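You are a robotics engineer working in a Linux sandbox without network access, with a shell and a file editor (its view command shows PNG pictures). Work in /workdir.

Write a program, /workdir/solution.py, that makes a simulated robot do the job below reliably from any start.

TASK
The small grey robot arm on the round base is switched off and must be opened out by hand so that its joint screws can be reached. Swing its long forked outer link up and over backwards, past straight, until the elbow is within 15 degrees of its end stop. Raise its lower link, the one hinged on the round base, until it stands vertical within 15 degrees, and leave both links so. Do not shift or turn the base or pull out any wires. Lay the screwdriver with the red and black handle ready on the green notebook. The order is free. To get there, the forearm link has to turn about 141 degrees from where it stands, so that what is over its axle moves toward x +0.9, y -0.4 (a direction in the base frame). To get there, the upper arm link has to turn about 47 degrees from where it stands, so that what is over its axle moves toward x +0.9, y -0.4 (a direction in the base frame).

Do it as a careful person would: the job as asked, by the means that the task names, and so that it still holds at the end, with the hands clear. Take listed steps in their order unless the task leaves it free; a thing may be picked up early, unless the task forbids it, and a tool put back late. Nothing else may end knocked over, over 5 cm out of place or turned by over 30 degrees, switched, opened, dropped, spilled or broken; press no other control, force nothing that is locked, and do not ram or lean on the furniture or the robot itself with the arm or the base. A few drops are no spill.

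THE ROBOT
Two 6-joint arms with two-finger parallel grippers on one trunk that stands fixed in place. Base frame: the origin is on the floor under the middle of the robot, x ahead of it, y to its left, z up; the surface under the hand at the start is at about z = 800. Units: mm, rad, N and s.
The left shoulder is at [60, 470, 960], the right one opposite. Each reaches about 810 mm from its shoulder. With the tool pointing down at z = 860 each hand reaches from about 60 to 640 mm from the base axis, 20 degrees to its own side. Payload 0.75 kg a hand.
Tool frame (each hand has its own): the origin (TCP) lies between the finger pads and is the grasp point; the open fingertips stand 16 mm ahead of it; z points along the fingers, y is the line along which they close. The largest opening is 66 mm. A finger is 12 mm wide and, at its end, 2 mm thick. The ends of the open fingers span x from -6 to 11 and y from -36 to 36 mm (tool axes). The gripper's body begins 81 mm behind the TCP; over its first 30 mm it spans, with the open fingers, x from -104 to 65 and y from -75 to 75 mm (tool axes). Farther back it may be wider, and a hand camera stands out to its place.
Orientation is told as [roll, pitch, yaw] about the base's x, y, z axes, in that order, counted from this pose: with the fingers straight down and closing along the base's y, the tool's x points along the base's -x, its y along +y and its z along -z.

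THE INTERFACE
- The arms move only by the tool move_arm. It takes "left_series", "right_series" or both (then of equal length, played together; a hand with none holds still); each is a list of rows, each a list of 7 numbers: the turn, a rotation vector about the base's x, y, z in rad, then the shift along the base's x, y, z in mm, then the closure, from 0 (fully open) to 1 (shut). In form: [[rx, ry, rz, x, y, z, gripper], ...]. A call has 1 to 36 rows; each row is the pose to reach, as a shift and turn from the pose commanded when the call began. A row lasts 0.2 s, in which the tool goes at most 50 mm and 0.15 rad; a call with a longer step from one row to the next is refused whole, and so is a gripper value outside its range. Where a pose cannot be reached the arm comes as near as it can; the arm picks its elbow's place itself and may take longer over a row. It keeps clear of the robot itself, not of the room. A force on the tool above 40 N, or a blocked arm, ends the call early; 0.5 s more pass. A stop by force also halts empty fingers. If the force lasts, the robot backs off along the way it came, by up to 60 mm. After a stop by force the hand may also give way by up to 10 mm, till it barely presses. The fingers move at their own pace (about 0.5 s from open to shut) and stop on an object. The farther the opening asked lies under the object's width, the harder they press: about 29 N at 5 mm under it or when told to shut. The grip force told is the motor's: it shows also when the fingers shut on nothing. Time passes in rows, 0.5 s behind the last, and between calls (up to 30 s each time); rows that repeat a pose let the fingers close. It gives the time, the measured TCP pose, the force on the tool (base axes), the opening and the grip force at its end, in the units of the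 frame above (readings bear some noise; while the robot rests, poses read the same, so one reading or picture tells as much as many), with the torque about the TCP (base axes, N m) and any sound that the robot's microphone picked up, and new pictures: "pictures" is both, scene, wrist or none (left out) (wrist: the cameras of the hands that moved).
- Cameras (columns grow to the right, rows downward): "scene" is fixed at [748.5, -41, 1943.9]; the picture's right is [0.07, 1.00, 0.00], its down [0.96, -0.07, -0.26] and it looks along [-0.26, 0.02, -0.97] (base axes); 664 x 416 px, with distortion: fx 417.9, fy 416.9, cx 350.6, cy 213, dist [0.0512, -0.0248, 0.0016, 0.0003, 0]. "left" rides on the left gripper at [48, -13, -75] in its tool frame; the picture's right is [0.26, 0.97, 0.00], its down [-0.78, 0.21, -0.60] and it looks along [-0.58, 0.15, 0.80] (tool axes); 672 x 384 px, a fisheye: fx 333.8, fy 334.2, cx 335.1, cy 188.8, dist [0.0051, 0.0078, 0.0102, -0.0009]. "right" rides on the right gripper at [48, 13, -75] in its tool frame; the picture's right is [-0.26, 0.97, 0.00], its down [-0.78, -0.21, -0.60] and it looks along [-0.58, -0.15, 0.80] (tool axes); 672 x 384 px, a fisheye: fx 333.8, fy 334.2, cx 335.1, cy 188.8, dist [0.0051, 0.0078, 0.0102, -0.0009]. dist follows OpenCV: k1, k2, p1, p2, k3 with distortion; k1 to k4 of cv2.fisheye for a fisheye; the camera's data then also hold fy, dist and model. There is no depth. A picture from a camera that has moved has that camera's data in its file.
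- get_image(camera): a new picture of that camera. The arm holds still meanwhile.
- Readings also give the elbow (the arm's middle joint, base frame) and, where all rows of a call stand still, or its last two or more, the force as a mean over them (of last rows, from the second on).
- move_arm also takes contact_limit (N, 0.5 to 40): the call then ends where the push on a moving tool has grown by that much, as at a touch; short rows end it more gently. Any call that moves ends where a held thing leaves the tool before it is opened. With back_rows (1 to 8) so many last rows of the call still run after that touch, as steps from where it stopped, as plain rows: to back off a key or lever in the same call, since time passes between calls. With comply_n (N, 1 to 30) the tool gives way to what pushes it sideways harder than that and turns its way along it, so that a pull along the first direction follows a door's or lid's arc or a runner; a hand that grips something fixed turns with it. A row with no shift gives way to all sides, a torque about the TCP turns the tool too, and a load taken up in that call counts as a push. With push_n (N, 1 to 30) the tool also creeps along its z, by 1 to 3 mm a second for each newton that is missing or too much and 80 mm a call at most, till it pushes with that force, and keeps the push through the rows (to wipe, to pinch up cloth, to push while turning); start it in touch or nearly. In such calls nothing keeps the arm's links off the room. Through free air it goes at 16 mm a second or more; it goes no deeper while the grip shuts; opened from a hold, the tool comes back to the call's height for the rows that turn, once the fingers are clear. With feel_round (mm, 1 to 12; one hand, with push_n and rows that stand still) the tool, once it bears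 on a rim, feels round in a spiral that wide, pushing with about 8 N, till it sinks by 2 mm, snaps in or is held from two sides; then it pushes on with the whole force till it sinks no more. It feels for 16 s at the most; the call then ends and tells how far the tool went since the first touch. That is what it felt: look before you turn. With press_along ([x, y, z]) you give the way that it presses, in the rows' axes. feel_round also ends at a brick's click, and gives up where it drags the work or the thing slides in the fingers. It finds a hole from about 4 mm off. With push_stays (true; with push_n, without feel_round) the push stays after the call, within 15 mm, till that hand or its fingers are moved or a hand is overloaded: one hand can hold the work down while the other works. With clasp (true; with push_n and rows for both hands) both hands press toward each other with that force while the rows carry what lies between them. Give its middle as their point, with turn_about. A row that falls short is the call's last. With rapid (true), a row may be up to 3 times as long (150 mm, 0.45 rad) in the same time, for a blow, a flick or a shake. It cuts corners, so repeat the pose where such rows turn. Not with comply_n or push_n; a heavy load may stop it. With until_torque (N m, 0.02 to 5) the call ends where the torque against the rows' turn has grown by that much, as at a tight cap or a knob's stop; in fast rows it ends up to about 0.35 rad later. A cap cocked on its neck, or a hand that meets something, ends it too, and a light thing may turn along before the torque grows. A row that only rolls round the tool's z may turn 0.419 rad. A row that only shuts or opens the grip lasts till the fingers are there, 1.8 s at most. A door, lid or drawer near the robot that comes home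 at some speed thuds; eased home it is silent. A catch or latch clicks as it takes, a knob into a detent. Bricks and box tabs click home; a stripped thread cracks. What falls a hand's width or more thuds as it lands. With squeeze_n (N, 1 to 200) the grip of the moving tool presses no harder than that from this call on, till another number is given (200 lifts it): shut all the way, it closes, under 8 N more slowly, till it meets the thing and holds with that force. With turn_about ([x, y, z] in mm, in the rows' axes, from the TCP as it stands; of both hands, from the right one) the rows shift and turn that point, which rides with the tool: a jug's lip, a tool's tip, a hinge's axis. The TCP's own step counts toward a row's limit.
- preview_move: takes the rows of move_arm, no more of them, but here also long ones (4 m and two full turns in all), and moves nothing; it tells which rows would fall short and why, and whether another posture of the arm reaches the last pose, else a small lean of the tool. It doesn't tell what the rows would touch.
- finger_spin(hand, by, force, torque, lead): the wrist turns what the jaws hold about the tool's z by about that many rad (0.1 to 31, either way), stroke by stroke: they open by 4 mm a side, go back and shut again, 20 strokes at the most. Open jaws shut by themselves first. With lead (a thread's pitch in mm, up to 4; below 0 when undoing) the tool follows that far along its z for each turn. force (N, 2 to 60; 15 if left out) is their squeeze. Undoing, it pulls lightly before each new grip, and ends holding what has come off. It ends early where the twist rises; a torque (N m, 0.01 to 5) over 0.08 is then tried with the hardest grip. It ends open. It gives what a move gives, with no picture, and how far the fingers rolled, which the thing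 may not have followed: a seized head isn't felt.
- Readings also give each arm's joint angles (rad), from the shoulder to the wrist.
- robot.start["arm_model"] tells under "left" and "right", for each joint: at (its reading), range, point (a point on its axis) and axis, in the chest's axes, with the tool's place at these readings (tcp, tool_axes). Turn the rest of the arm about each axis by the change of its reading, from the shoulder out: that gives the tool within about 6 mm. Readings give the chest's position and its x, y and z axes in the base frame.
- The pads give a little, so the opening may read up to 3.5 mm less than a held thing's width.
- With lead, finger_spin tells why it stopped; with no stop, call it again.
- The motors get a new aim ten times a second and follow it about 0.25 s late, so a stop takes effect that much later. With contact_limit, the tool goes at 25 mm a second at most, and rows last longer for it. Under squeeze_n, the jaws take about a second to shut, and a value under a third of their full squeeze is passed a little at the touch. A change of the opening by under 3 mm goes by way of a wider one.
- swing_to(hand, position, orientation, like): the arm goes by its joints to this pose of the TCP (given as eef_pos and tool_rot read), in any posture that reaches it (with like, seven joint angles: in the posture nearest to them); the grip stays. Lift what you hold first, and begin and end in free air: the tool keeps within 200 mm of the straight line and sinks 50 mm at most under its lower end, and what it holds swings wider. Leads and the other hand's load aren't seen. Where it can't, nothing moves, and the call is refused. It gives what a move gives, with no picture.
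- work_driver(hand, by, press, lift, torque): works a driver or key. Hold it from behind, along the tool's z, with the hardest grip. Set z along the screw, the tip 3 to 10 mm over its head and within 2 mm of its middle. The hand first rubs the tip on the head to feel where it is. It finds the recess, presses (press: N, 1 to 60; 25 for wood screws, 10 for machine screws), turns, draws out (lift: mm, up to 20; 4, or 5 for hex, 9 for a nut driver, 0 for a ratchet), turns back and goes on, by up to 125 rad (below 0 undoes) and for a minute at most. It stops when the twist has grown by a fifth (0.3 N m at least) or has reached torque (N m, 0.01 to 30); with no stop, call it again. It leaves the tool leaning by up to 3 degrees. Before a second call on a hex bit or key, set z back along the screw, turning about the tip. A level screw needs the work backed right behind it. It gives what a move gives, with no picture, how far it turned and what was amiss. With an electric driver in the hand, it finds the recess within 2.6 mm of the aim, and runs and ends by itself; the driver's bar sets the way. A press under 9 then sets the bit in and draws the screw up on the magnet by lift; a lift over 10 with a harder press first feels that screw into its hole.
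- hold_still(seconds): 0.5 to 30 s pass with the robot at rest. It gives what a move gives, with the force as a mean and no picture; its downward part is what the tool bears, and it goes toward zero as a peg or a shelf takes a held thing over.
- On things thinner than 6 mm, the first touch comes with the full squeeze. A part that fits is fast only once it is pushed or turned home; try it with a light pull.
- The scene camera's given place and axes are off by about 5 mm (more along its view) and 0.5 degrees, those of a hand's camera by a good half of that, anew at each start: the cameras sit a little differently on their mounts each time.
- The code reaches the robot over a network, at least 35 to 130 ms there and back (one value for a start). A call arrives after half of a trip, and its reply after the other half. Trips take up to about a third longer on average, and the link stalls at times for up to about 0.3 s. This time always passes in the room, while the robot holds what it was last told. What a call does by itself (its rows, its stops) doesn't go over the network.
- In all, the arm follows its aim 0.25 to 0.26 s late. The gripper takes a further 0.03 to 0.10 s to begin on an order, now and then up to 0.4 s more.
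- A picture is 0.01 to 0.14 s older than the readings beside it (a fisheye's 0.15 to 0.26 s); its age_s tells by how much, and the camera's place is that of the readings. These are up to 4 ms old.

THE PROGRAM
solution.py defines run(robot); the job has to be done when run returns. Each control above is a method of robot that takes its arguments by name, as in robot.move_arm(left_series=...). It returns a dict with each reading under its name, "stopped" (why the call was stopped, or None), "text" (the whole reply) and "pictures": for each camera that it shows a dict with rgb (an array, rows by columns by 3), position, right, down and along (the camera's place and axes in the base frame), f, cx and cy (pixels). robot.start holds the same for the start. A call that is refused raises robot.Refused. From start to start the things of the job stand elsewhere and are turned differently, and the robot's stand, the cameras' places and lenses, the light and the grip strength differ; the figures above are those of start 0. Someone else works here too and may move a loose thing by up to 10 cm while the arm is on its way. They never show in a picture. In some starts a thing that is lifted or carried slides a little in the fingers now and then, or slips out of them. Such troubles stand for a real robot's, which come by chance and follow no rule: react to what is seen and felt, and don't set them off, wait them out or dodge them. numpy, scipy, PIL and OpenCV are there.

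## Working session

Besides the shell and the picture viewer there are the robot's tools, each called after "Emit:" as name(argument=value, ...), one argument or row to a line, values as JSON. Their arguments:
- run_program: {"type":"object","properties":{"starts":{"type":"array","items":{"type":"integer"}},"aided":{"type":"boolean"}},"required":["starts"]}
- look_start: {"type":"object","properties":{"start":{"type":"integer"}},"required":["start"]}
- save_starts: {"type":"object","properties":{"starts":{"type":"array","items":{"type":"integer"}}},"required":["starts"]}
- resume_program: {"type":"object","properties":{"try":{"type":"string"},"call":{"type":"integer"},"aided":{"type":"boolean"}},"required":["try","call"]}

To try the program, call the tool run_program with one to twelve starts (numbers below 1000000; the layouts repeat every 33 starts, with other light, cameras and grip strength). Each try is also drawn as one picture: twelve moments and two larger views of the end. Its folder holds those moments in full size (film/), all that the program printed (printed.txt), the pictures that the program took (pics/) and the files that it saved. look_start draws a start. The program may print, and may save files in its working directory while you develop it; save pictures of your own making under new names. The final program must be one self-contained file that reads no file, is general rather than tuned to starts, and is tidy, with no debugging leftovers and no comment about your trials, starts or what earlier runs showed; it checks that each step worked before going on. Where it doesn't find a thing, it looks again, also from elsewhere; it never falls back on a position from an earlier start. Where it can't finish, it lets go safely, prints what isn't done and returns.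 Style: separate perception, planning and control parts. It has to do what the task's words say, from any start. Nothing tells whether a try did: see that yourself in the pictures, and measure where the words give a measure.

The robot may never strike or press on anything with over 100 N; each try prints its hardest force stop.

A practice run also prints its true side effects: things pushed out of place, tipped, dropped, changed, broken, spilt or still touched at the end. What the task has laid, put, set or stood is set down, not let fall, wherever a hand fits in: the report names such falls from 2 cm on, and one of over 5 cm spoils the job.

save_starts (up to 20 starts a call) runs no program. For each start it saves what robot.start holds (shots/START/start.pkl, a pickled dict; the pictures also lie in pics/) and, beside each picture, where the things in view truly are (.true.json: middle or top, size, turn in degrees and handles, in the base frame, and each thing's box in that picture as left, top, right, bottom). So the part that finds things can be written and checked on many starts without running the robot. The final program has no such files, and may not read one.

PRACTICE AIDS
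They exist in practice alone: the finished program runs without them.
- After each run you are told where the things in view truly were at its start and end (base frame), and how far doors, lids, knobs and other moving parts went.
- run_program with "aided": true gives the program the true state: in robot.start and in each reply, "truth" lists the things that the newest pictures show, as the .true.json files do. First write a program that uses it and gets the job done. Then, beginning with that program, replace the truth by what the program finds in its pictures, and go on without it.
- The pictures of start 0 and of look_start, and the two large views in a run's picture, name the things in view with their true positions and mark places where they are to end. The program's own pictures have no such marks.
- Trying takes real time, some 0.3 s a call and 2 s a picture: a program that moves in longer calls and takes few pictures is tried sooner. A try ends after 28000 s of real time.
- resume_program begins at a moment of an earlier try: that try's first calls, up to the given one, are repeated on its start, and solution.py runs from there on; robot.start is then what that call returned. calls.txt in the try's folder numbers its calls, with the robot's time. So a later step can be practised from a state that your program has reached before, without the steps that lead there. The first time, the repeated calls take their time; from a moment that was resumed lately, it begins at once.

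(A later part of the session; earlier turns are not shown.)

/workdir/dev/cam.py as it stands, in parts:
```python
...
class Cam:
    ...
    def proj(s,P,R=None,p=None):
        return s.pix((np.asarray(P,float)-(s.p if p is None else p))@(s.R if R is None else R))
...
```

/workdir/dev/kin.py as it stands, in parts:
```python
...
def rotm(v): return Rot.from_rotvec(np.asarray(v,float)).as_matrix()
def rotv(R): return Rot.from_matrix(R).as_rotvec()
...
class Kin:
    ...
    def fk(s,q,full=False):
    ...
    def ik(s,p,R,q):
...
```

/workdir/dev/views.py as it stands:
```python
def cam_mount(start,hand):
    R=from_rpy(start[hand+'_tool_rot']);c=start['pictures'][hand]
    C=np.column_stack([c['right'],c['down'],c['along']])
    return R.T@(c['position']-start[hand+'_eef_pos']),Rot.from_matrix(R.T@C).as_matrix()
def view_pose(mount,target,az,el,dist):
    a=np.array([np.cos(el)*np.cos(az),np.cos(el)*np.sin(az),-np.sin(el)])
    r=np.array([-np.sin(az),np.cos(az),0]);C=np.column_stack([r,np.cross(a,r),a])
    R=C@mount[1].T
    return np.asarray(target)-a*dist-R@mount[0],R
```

View /workdir/runs/009_start25/film.png

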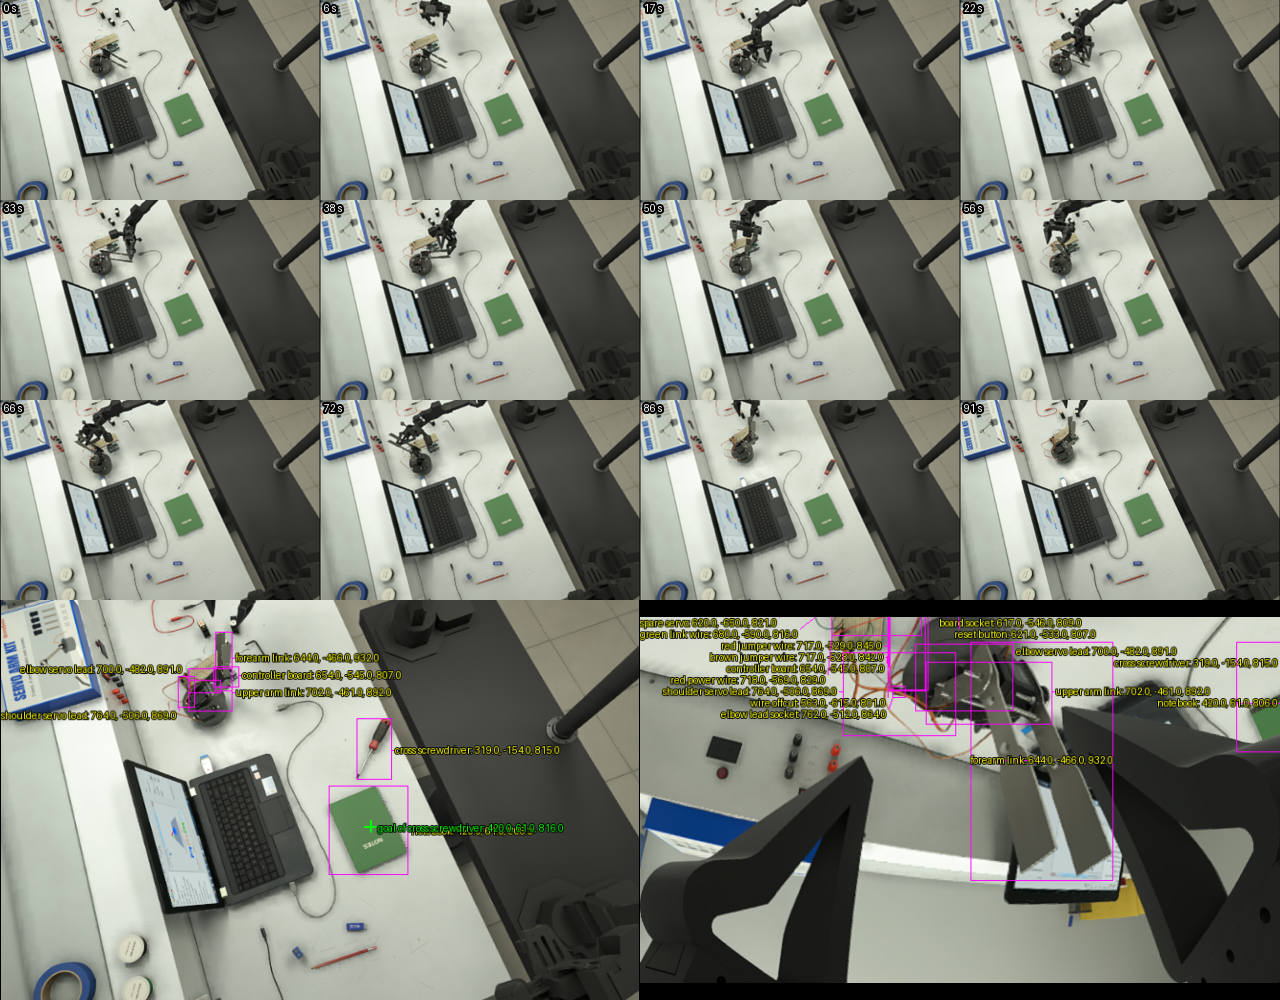

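```bash
cd /workdir; python3 - <<'E'
import pickle,numpy as np
for s in (25,17,1):
    L=pickle.load(open(f'runs/009_start{s}/log.pkl','rb'))
    for r in L: print(s,r.get('right_joint angles'),r.get('right_eef_pos'), list(r.keys())[:3])
print(L[0]['arm_model']['right']['range'])
E
tail -12 runs/009_start25/calls.txt
```

```text
25 [0.637, -0.157, 0.0, 1.417, 0.0, 1.888, 0.634] [297.9, -293.9, 1157.6] ['stopped', 'text', 'time_s']
25 None None ['stopped', 'text', 'taken']
25 None None ['stopped', 'text', 'taken']
25 None None ['stopped', 'text', 'taken']
25 None None ['stopped', 'text', 'taken']
25 None None ['stopped', 'text', 'taken']
17 [0.852, -0.065, 0.0, 1.318, 0.0, 1.897, 0.852] [273.1, -226.6, 1157.3] ['stopped', 'text', 'time_s']
17 None None ['stopped', 'text', 'taken']
17 None None ['stopped', 'text', 'taken']
17 None None ['stopped', 'text', 'taken']
17 None None ['stopped', 'text', 'taken']
17 None None ['stopped', 'text', 'taken']
1 [0.852, -0.066, 0.0, 1.319, 0.0, 1.897, 0.852] [272.6, -227.1, 1157.1] ['stopped', 'text', 'time_s']
1 None None ['stopped', 'text', 'taken']
1 None None ['stopped', 'text', 'taken']
1 None None ['stopped', 'text', 'taken']
1 None None ['stopped', 'text', 'taken']
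1 None None ['stopped', 'text', 'taken']
[[-3.05433, 3.05433], [-1.81514, 1.22173], [0.0, 0.0], [0.03491, 3.10669], [-3.05433, 3.05433], [-1.8326, 2.19911], [-3.05433, 3.05433]]
83 74.9 s move_arm
84 75.7 s move_arm
85 76.5 s move_arm
86 77.5 s move_arm
87 78.7 s move_arm
88 86.5 s move_arm
89 87.4 s move_arm
90 88.3 s move_arm
91 88.4 s get_image
92 89.6 s move_arm
93 90.4 s move_arm
94 90.5 s get_image
```

```bash
cd /workdir/dev; cat ba2.py | head -80; python3 - <<'E'
import pickle
b=pickle.load(open('ba.pkl','rb'));print(type(b),len(b),[type(x) for x in b])
L=pickle.load(open('../runs/003_start0/log.pkl','rb'))
print(len(L),[ (list(r.get('pictures',{}).keys()),'right_joint angles' in r) for r in L])
E
```

```text
from ba import *
np.set_printoptions(suppress=True,precision=1,linewidth=150)
L=pickle.load(open('../runs/003_start0/log.pkl','rb'))
cams=[Cam(r['pictures']['right']) for r in L]
ids=[0,1,2,3,5,6,7,9,10,11,13,14,15,17,18]
def raw(i,xy):
    x,y=xy
    if i in(3,6,7,14): x=180+(x%884+.5)/2.6-.5;y=20+(y%858+.5)/2.6-.5
    else: x=220+(x%660+.5)/3-.5;y=50+(y%850+.5)/3-.5
    return np.array([671-x,383-y])
H={'nb1':{6:(1253,303),7:(373,1240),14:(1171,1133),2:(361,432),9:(1627,430),11:(263,1079),17:(892,1206),18:(1588,1192)},
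'nb2':{3:(456,510),6:(1214,443),7:(301,1407),14:(1087,1280),2:(319,614),9:(1553,600),11:(160,1253),17:(820,1327),18:(1522,1316)},
'fb2':{3:(298,510),6:(1094,433),7:(216,1358),2:(182,568),9:(1450,512),18:(1494,1248)},
'ntu':{3:(452,800),6:(1110,686),7:(167,1640),9:(1428,815),17:(702,1470),18:(1405,1466),5:(1143,775)},
'ntl':{6:(1161,708),7:(241,1638),2:(275,815),9:(1495,783),17:(763,1512),18:(1470,1477),5:(1108,783)},
'ftu':{3:(290,800),2:(107,800),7:(93,1566),18:(1388,1393),5:(964,797)},
'ftl':{2:(153,766),7:(163,1570),6:(1043,678),5:(946,802),9:(1410,700)},
'eln':{14:(1221,1043),17:(936,1128),11:(320,977),7:(424,1143),6:(1287,231),9:(1686,323),18:(1640,1123)},
'elt':{3:(509,244),6:(1327,231),7:(464,1157),9:(1735,350),5:(1102,246)},
'sh':{17:(1266,1406),18:(1897,1268),9:(1885,383),7:(598,1313)},
'bs1':{3:(325,639),6:(1197,640),7:(375,1501),5:(918,716),11:(371,1526)},
'bs2':{14:(1639,1568),17:(1272,1632),18:(1926,1433)},
'ub1':{14:(1413,1156),17:(1109,1242),11:(520,1117),18:(1790,1186)},
'ub2':{14:(1453,1243),17:(1136,1323),11:(556,1210),18:(1811,1246)}}
HT=[[(ids.index(i),raw(i,xy)) for i,xy in h.items()] for h in H.values()]
T=HT+pickle.load(open('T.pkl','rb'))
R0=[c.R.copy() for c in cams];P0=[c.p.copy() for c in cams];n=len(cams)
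def solve(T,X,x):
    ci=np.array([i for t in T for i,_ in t]);pi=np.array([k for k,t in enumerate(T) for _ in t]);uv=np.array([u for t in T for _,u in t])
    from scipy.sparse import coo_matrix,diags,vstack
    from scipy.sparse.linalg import spsolve
    def res(x,X):
        Rs=Rot.from_rotvec(x[:,:3]).as_matrix()@np.array(R0);ps=np.array(P0)+x[:,3:]
        return cams[0].pix(np.einsum('ni,nij->nj',X[pi]-ps[ci],Rs[ci]))-uv
    m=len(ci);pr=np.tile([1/.07]*3+[1/8.]*3,n)
    for it in range(40):
        r=res(x,X);w=1/np.sqrt(1+(r**2).sum(1)/max(0.7,20*0.7**it)**2)/0.5;w[pi<len(HT)]=2
        I=[];J=[];V=[]
        for k in range(9):
            d=1e-5 if k<3 else 1e-3;x2=x.copy();X2=X.copy()
            if k<6:x2[:,k]+=d
            else:X2[:,k-6]+=d
            g=(res(x2,X2)-r)/d*w[:,None]
            for a in(0,1):I.append(np.arange(m)*2+a);J.append(ci*6+k if k<6 else 6*n+pi*3+k-6);V.append(g[:,a])
        A=coo_matrix((np.concatenate(V),(np.concatenate(I),np.concatenate(J))),shape=(2*m,6*n+3*len(X))).tocsr()
        D=np.r_[pr**2,np.full(3*len(X),1e-4)]
        dx=spsolve((A.T@A+diags(D)).tocsc(),-A.T@(r*w[:,None]).ravel()-np.r_[pr**2*x.ravel(),np.zeros(3*len(X))])
        x=x+dx[:6*n].reshape(-1,6);X=X+dx[6*n:].reshape(-1,3)
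    e=np.linalg.norm(res(x,X),axis=1);print('med',np.median(e),(e<2).mean(),'hand',e[pi<len(HT)].mean(),e[pi<len(HT)].max())
    return X,x,np.array([e[pi==k].max() for k in range(len(T))])
X=np.array([tri(cams,t) for t in T]);ok=np.linalg.norm(X-[700,-260,850],axis=1)<600
T=[t for t,o in zip(T,ok) if o];X=X[ok]
X,x,e=solve(T,X,np.zeros((n,6)))
ok=e<2;ok[:len(HT)]=True;T=[t for t,o in zip(T,ok) if o];X,x,e=solve(T,X[ok],x)
print(np.c_[np.degrees(x[:,:3]),x[:,3:]])
ax=unit([0.43,0.9,0]);u=np.array([ax[1],-ax[0],0]);B=np.column_stack([u,ax,[0,0,1]])
for k,name in enumerate(H): print(name,X[k],(X[k]-[779,-291,866])@B)
for i,c in enumerate(cams): c.R=rotm(x[i,:3])@R0[i];c.p=P0[i]+x[i,3:]
pickle.dump((cams,X,list(H),T),open('ba.pkl','wb'))
<class 'tuple'> 4 [<class 'list'>, <class 'numpy.ndarray'>, <class 'list'>, <class 'list'>]
15 [(['scene', 'right', 'left'], True), (['right'], True), (['right'], True), (['right'], True), (['right'], True), (['right'], True), (['right'], True), (['right'], True), (['right'], True), (['right'], True), (['right'], True), (['right'], True), (['right'], True), (['right'], True), (['right'], True)]
```

```bash
cd /workdir/dev; cat > t3.py <<'E'
from cam import *
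import pickle
from scipy.optimize import least_squares
np.set_printoptions(suppress=True,precision=2,linewidth=170)
exec(open('views.py').read())
L=pickle.load(open('../runs/003_start0/log.pkl','rb'))
cams,X,names,T=pickle.load(open('ba.pkl','rb'))
K=Kin(L[0],'right');mt,mR=cam_mount(L[0],'right')
Q=np.array([np.array(r['right_joint angles'])[K.idx] for r in L])
for q,r,c in zip(Q,L,cams):
    c0=Cam(r['pictures']['right']);R=c.R@mR.T;p=c.p-R@mt
    R0=c0.R@mR.T;p0=c0.p-R0@mt
    dq=K.ik(p,R,q)[0]-K.ik(p0,R0,q)[0]
    print(q,np.degrees(rotv(c.R@c0.R.T)),(p-p0).round(0),np.degrees(dq))
def res(x,mode):
    o=[];G=rotm(x[6:9]);g=x[9:12];c0=np.array([750,-290,850.])
    for q,r,c in zip(Q,L,cams):
        pp,RR,Ps,As=K.fk(q,True)
        tq=np.einsum('ij,ij->i',As,np.cross(pp-60*RR[:,2]-Ps,[0,0,-1.]))/300
        dq=x[:6]+(x[19:25]*tq if mode>0 else 0)+(x[25:31]*np.tanh(tq*20) if mode>1 else 0)
        p,R=K.fk(q+dq)
        o+=list(rotv(R@mR@rotm(x[12:15])@(G@c.R).T)*200)+list(p+R@(mt+x[15:18])-(G@(c.p-c0)*(1+x[18])+c0+g))
    return np.r_[o,x[:6]*30,x[6:9]*30,x[9:12]*.05,x[12:15]*200,x[15:18]*.3,x[18]*50,x[19:]*20]
for mode in(0,1,2):
    s=least_squares(res,np.zeros(31),args=(mode,));r=s.fun[:6*len(L)].reshape(-1,6)
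    print(mode,np.degrees(s.x[:6]),np.degrees(s.x[6:9]),s.x[9:12],s.x[15:19],np.degrees(s.x[19:]),'rms',np.degrees(r[:,:3].std(0)/200),r[:,3:].std(0))
E
python3 t3.py
```

```text
[ 0.65 -0.04  1.17 -0.    2.02  0.65] [-1.13  1.4  -1.81] [-5. -3. -2.] [ 0.1  -0.05  0.55 -0.01  1.31  1.9 ]
[ 0.43  0.55  0.77 -0.05  1.7   0.16] [-0.22  1.35 -1.62] [-5. -2. -2.] [-0.09 -0.17  0.48  0.18  1.09  1.53]
[ 0.39  0.78  0.51 -0.05  1.71  0.12] [-0.2   1.45 -1.64] [-5. -1. -1.] [-0.01 -0.01  0.09  0.16  1.41  1.62]
[ 0.63  0.68  0.98 -0.44  1.28  0.88] [ 0.36  0.44 -2.58] [-3. -4. -3.] [-0.1  -0.12  0.66  0.08  0.68  2.46]
[ 0.79  0.79  0.94 -0.73  1.33  1.28] [ 0.68 -0.33 -2.82] [-2. -5. -3.] [-0.14 -0.03  0.54  0.04  0.83  2.83]
[ 0.56  0.28  1.89 -0.88  0.49  0.99] [ 0.63  0.05 -2.82] [ 2. -7. -4.] [-0.45  0.41  0.14 -1.29  0.75  3.53]
[ 0.29  0.34  1.52  0.05  0.8  -0.35] [ 0.81  1.72 -1.43] [-2. -1. -3.] [-0.29  0.37 -0.34  0.75  1.34  1.14]
[ 0.29  0.76  0.59  0.02  1.66 -0.32] [-0.11  1.47 -1.44] [-4. -1. -1.] [-0.05  0.31 -0.59  0.14  1.68  1.47]
[ 0.1   0.58  1.22  0.37  1.03 -1.08] [ 0.91  1.99 -0.68] [-1.  1. -1.] [-0.24  0.91 -1.58  0.55  2.32  1.26]
[-0.03  0.49  1.69  1.09  0.68 -1.86] [2.4  1.28 0.55] [3. 3. 0.] [-0.4   1.31 -1.83  0.59  2.75  1.07]
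[ 0.01  0.8   0.77  0.46  1.38 -1.41] [ 0.18  3.09 -0.43] [-4. -2.  8.] [-0.21  1.83 -5.21 -0.27  5.7   3.1 ]
[-0.12  0.79  1.17  0.91  1.12 -1.87] [1.68 1.88 0.6 ] [2. 2. 1.] [-0.14  1.78 -3.16  0.19  3.06  2.18]
[-0.25  0.75  1.32  1.03  1.16 -2.1 ] [1.98 1.78 0.87] [4. 3. 2.] [ 0.05  2.05 -3.74 -0.14  3.22  2.83]
[-0.22  0.96  0.65  0.76  1.53 -1.81] [0.89 2.01 0.59] [1. 2. 1.] [ 0.08  3.55 -6.87  0.41  4.29  3.42]
[ 0.04  0.43  1.14  0.23  1.38 -1.02] [ 0.59  1.76 -0.93] [-1. -1. -0.] [-0.28  1.02 -1.73  0.45  2.22  1.22]
0 [ 0.11  0.06 -0.36  0.55  2.27  2.26] [ 0.31  0.72 -0.39] [-7.02  0.65 -1.26] [ 2.51  0.15 -1.85  0.  ] [0. 0. 0. 0. 0. 0. 0. 0. 0. 0. 0. 0.] rms [0.15 0.24 0.13] [0.84 0.79 2.38]
1 [ 0.14  1.1  -0.42  0.53  2.22  2.33] [ 0.33  0.51 -0.45] [-6.22  1.22 -0.13] [ 1.36  0.06  0.27 -0.  ] [-0.   -0.56 -0.1   0.21  0.84 -0.    0.    0.    0.    0.    0.    0.  ] rms [0.16 0.25 0.14] [0.84 0.75 2.26]
2 [ 0.16  0.42 -0.16  0.51  2.17  2.38] [ 0.27  0.63 -0.49] [-6.41  1.34 -1.75] [ 0.59  0.13  0.63 -0.  ] [ 0.   -0.62 -0.   -0.43 -0.38 -0.    0.    0.94 -0.36  0.28  0.25 -0.01] rms [0.15 0.24 0.14] [0.8  0.73 2.26]
```

```bash
cd /workdir/dev; cat > shapes.py <<'E'
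# ---------------------------------------------------------------- shapes

class Prism:
    """A convex outline in a part's x-y plane, drawn out from z0 to z1.

    `seams` numbers the outline's sides that lie inside a neighbouring prism.
    """

    def __init__(self, outline, z0, z1, seams=(), weight=1.0, spacing=4.0):
        corners = np.array(outline, float)
        sides = np.roll(corners, -1, 0) - corners
        lengths = np.linalg.norm(sides, axis=1)
        along = sides / lengths[:, None]
        normals = np.c_[along[:, 1], -along[:, 0], np.zeros(len(along))]
        self.normals = np.vstack([normals, -UP, UP])
        self.offsets = np.r_[(normals[:, :2] * corners).sum(1), -z0, z1]
        self.weight = weight
        count, rows = len(corners), []
        for i in set(range(count)) - set(seams):
            for t in spread(lengths[i], spacing):
                for z, cap in ((z0, count), (z1, count + 1)):
                    rows.append([*(corners[i] + t * along[i]), z, *along[i], 0, i, cap])
            if z1 - z0 > spacing and (i - 1) % count not in seams:
                for t in spread(z1 - z0, spacing):
                    rows.append([*corners[i], z0 + t, 0, 0, 1, i, (i - 1) % count])
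        rows = np.array(rows)
        self.points, self.tangents, self.faces = rows[:, :3], rows[:, 3:6], rows[:, 6:].astype(int)

    def contour(self, eye):
        """Which of the edge points lie on the prism's outline as seen from eye."""
        facing = self.normals @ eye > self.offsets
        return facing[self.faces[:, 0]] != facing[self.faces[:, 1]]

    def hides(self, eye, points):
        room = self.offsets - 0.3 - self.normals @ eye
        rate = (points - eye) @ self.normals.T
        with np.errstate(divide='ignore', invalid='ignore'):
            cut = room / rate
        enter = np.where(rate < 0, cut, 0).max(1)
        leave = np.where(rate > 0, cut, 1).min(1)
        return enter < np.minimum(leave, 1)


def spread(length, spacing):
    count = max(1, round(length / spacing))
    return (np.arange(count) + 0.5) * length / count


def arc(x, radius, start, end, count):
    return [(x + radius * np.cos(t), radius * np.sin(t)) for t in np.radians(np.linspace(start, end, count))]


def disc(radius):
    return arc(0, radius, 0, 350, 36)


def rectangle(x0, x1, y0, y1):
    return [(x0, y0), (x1, y0), (x1, y1), (x0, y1)]


UPPER_LENGTH = 117.7
SHOULDER = np.array([19.0, 0.0, 66.0])
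FORK_SIDE = 18.3
BASE_PRISMS = [Prism(disc(53), 0, 48), Prism(disc(58.5), 48, 50),
               Prism(rectangle(-12, 32, -50, 50), 50, 78, weight=0)]
UPPER_PRISMS = [Prism(arc(UPPER_LENGTH, 12, -90, 90, 7) + arc(0, 12, 90, 270, 7), z - 1, z + 1)
                for z in (-22, 22)]
FORK_PRISMS = [Prism(outline, z - 1, z + 1, seams) for z in (-FORK_SIDE, FORK_SIDE) for outline, seams in (
    ([(17, -9), (17, 9), (10, 12)] + arc(-31.5, 12, 90, 270, 7) + [(10, -12)], [0]),
    (rectangle(17, 73, -9, 9), [1, 3]),
    ([(73, 9), (73, -9), (81, -12.2), (134, -12.2), (134, 12.2), (81, 12.2)], [0]))]
FORK_PRISMS.append(Prism(rectangle(-30, 10, -10, 10), -17, 17, weight=0.5))


def link_axes(heading, elevation):
    """Columns: along the link, the way it is to swing, its hinge axis."""
    back = np.array([np.cos(heading), np.sin(heading), 0])
    along = -back * np.cos(elevation) + UP * np.sin(elevation)
    ahead = back * np.sin(elevation) + UP * np.cos(elevation)
    return np.column_stack([along, ahead, np.cross(along, ahead)])


def elbow_place(pose):
    x, y, heading, upper, _ = pose
    shoulder = np.array([x, y, TABLE]) + rotm(heading * UP) @ SHOULDER
    return shoulder + UPPER_LENGTH * link_axes(heading, upper)[:, 0]


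def small_arm_parts(pose):
    """pose: x, y of the base's middle, heading, elevation of the upper arm, bend of the elbow."""
    x, y, heading, upper, bend = pose
    foot, turn = np.array([x, y, TABLE]), rotm(heading * UP)
    return [(BASE_PRISMS, turn, foot),
            (UPPER_PRISMS, link_axes(heading, upper), foot + turn @ SHOULDER),
            (FORK_PRISMS, link_axes(heading, upper + bend), elbow_place(pose))]


def visible_edges(parts, eye):
    """Edge points that show from eye: part number, point and tangent in that part, weight."""
    found = []
    for number, (prisms, axes, origin) in enumerate(parts):
        for prism in prisms:
            if prism.weight:
                on = prism.contour((eye - origin) @ axes)
                points = prism.points[on]
                found.append(np.c_[np.full(len(points), number), points, prism.tangents[on],
                                   np.full(len(points), prism.weight), points @ axes.T + origin])
    found = np.vstack(found)
    for prisms, axes, origin in parts:
        for prism in prisms:
            found = found[~prism.hides((eye - origin) @ axes, (found[:, 8:] - origin) @ axes)]
    return found[:, 0].astype(int), found[:, 1:4], found[:, 4:7], found[:, 7]


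def placed(parts, numbers, points):
    axes = np.array([part[1] for part in parts])[numbers]
    return np.einsum('nij,nj->ni', axes, points) + np.array([part[2] for part in parts])[numbers]
E
cat > t4.py <<'E'
from cam import *
import pickle,sys
UP=np.array([0,0,1.]);TABLE=800.
exec(open('shapes.py').read())
cams,X,names,T=pickle.load(open('ba.pkl','rb'))
B=np.array([[.9,.43,0],[-.43,.9,0],[0,0,1]])
for n,x in zip(names,X): print(n,((x-[762,-283,800])@B).round(1))
from scipy.optimize import least_squares
pose=np.array([762,-283,np.radians(-25.5),np.radians(42.8),np.radians(39-134.8)])+np.array([float(a) for a in sys.argv[1:]] or 0)
ims=[]
for i in (3,5,6,8,9,10,11,13,14):
    c=cams[i];parts=small_arm_parts(pose);n,p,t,w=visible_edges(parts,c.p);uv=c.proj(placed(parts,n,p))
    m=uv.mean(0).astype(int);k=3;x0,y0=max(0,m[0]-90),max(0,min(384-170,m[1]-85))
    im=cv2.resize(c.rgb[y0:y0+170,x0:x0+180],None,fx=k,fy=k,interpolation=cv2.INTER_CUBIC)
    for u in uv: cv2.circle(im,tuple(np.round((u-[x0,y0]+.5)*k-.5).astype(int)),1,(255,0,0),-1)
    ims.append(im[::-1,::-1])
cv2.imwrite('../pics/v.png',np.vstack([np.hstack(ims[i:i+3]) for i in(0,3,6)])[...,::-1])
E
python3 t4.py
```

```text
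nb1 [-85.5 -23.4 126.7]
nb2 [-110.9  -23.9   92.1]
fb2 [-111.6   12.5   92.3]
ntu [-158.9  -21.8   45.3]
ntl [-138.8  -21.6   31. ]
ftu [-159.4   14.5   46. ]
ftl [-139.6   14.9   31.4]
eln [-70.8 -26.9 147.5]
elt [-70.1 -38.9 146.8]
sh [ 16.4 -24.8  68.4]
bs1 [-58.2  12.4  10.8]
bs2 [ 18.  -50.2  11.5]
ub1 [-26.1 -26.5 114.6]
ub2 [-19.2 -28.4  92.5]
```

View /workdir/pics/v.png

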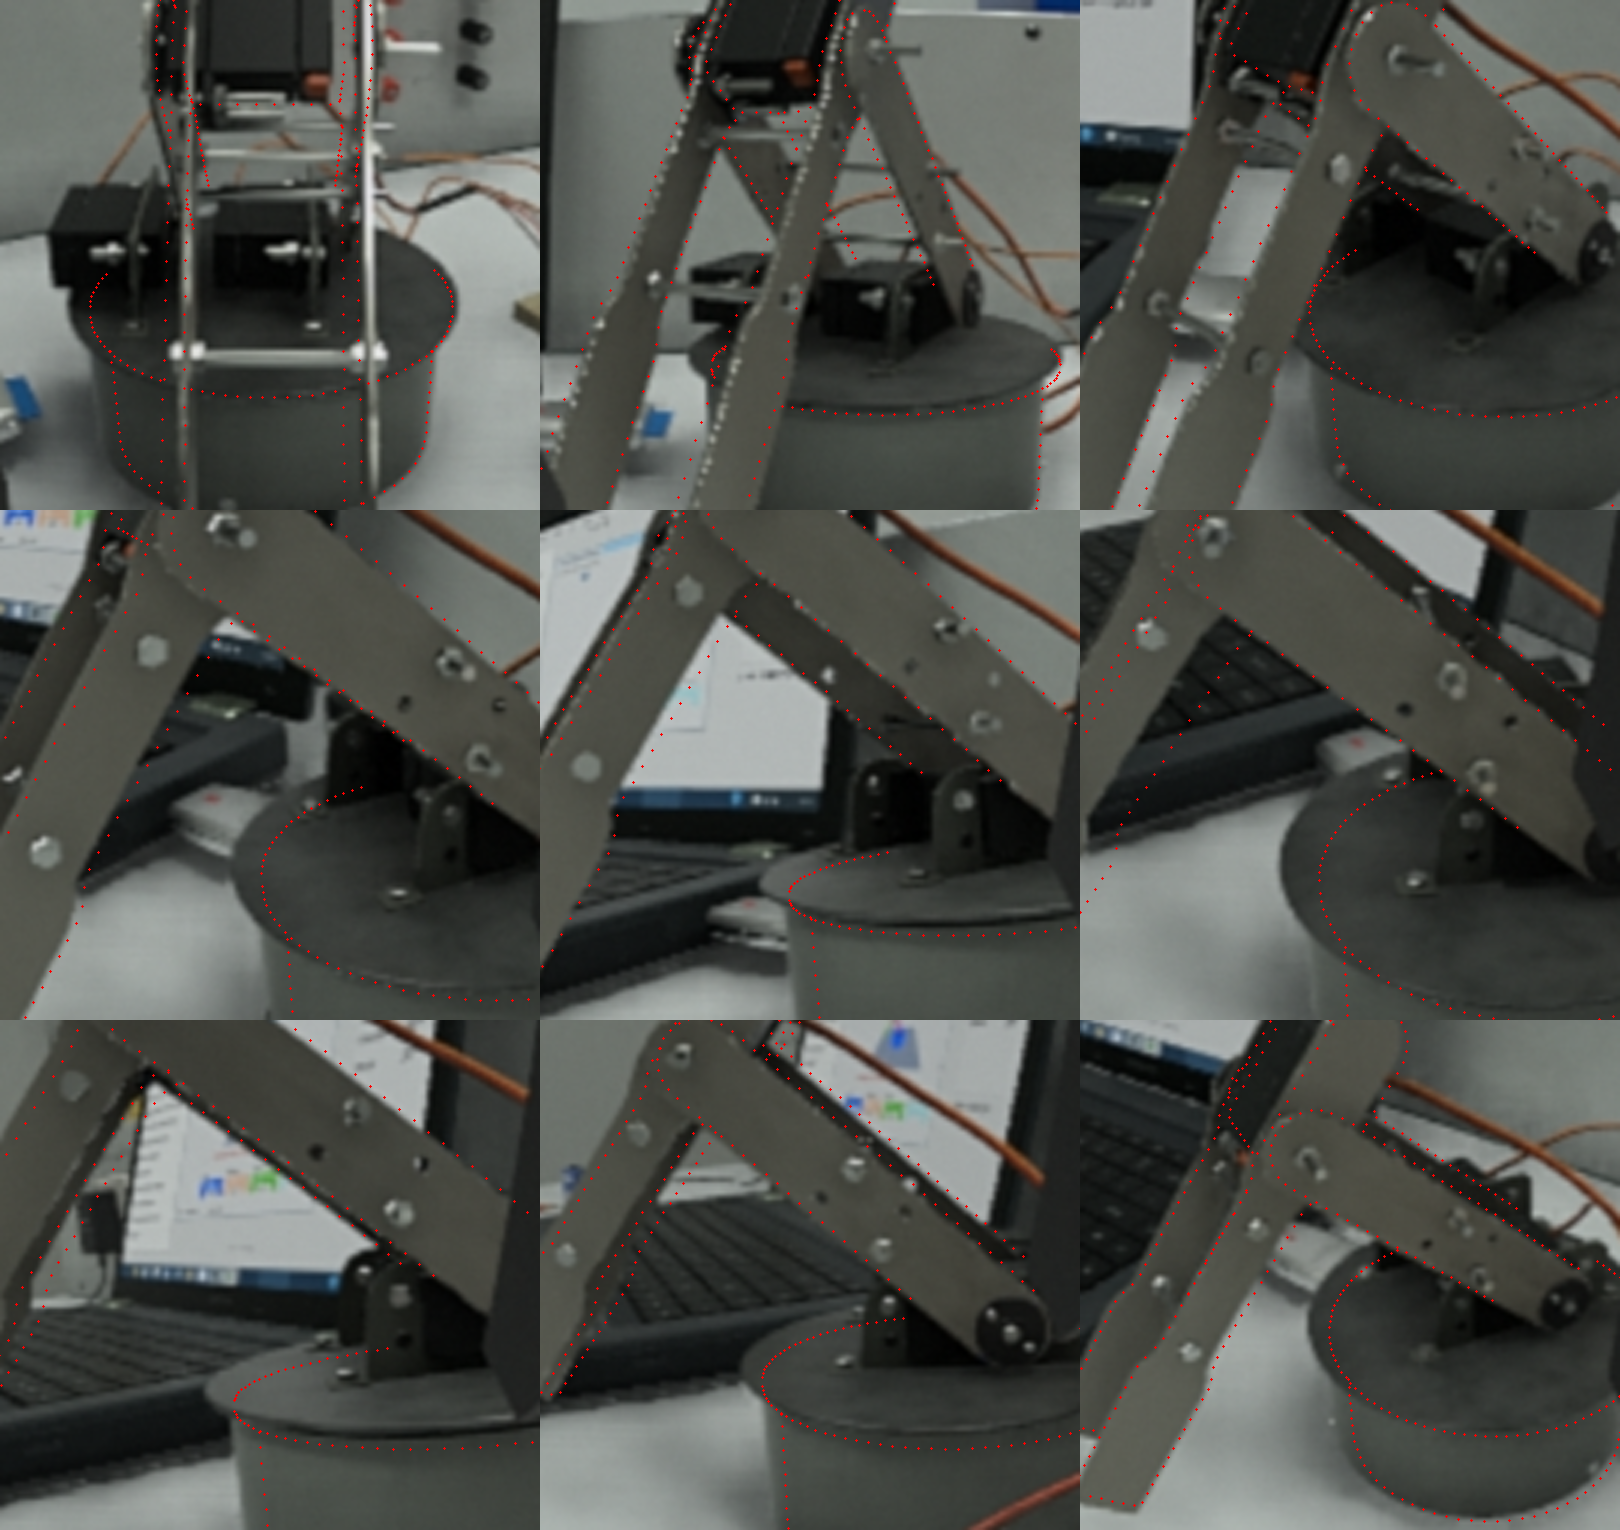

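```bash
cd /workdir; python3 - <<'E'
import pickle,numpy as np,cv2
for i in (0,1,2,3,7,9,12,25):
    s=pickle.load(open(f'shots/{i}/start.pkl','rb'))
    for h in('right','left'):
        p=s['pictures'][h];print(i,h,round(p['f'],1),p['cx'],p['cy'],p['rgb'].shape,end=' | ')
    print(s['pictures']['scene']['rgb'].shape)
print(s.keys(),p.keys())
ims=[]
for i in (0,12):
    s=pickle.load(open(f'shots/{i}/start.pkl','rb'))
    row=[]
    for h in('right','left'):
        im=s['pictures'][h]['rgb'].copy(); im=(255*(im/255.)**.6).astype(np.uint8)
        for x in range(0,672,50): cv2.line(im,(x,0),(x,6),(255,0,0));cv2.putText(im,str(x),(x,16),0,.35,(255,0,0))
        for y in range(0,384,50): cv2.line(im,(0,y),(6,y),(255,0,0));cv2.putText(im,str(y),(8,y+4),0,.35,(255,0,0))
        row.append(im)
    ims.append(np.hstack(row))
cv2.imwrite('pics/v.png',np.vstack(ims)[...,::-1])
E
```

```text
0 right 333.8 335.1 188.8 (384, 672, 3) | 0 left 333.8 335.1 188.8 (384, 672, 3) | (416, 664, 3)
1 right 333.8 335.1 188.8 (384, 672, 3) | 1 left 333.8 335.1 188.8 (384, 672, 3) | (416, 664, 3)
2 right 333.8 335.1 188.8 (384, 672, 3) | 2 left 333.8 335.1 188.8 (384, 672, 3) | (416, 664, 3)
3 right 333.8 335.1 188.8 (384, 672, 3) | 3 left 333.8 335.1 188.8 (384, 672, 3) | (416, 664, 3)
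7 right 333.8 335.1 188.8 (384, 672, 3) | 7 left 333.8 335.1 188.8 (384, 672, 3) | (416, 664, 3)
9 right 333.8 335.1 188.8 (384, 672, 3) | 9 left 333.8 335.1 188.8 (384, 672, 3) | (416, 664, 3)
12 right 333.8 335.1 188.8 (384, 672, 3) | 12 left 333.8 335.1 188.8 (384, 672, 3) | (416, 664, 3)
25 right 333.8 335.1 188.8 (384, 672, 3) | 25 left 333.8 335.1 188.8 (384, 672, 3) | (416, 664, 3)
dict_keys(['stopped', 'text', 'time_s', 'left_eef_pos', 'left_tool_rot', 'left_wrist_force', 'left_ft_torque', 'left_finger_gap', 'left_finger_force', 'left_joint angles', 'left_elbow', 'right_eef_pos', 'right_tool_rot', 'right_wrist_force', 'right_ft_torque', 'right_finger_gap', 'right_finger_force', 'right_joint angles', 'right_elbow', 'chest position', 'chest axes', 'pictures', 'arm_model']) dict_keys(['position', 'right', 'down', 'along', 'f', 'cx', 'cy', 'fy', 'dist', 'model', 'age_s', 'rgb'])
```

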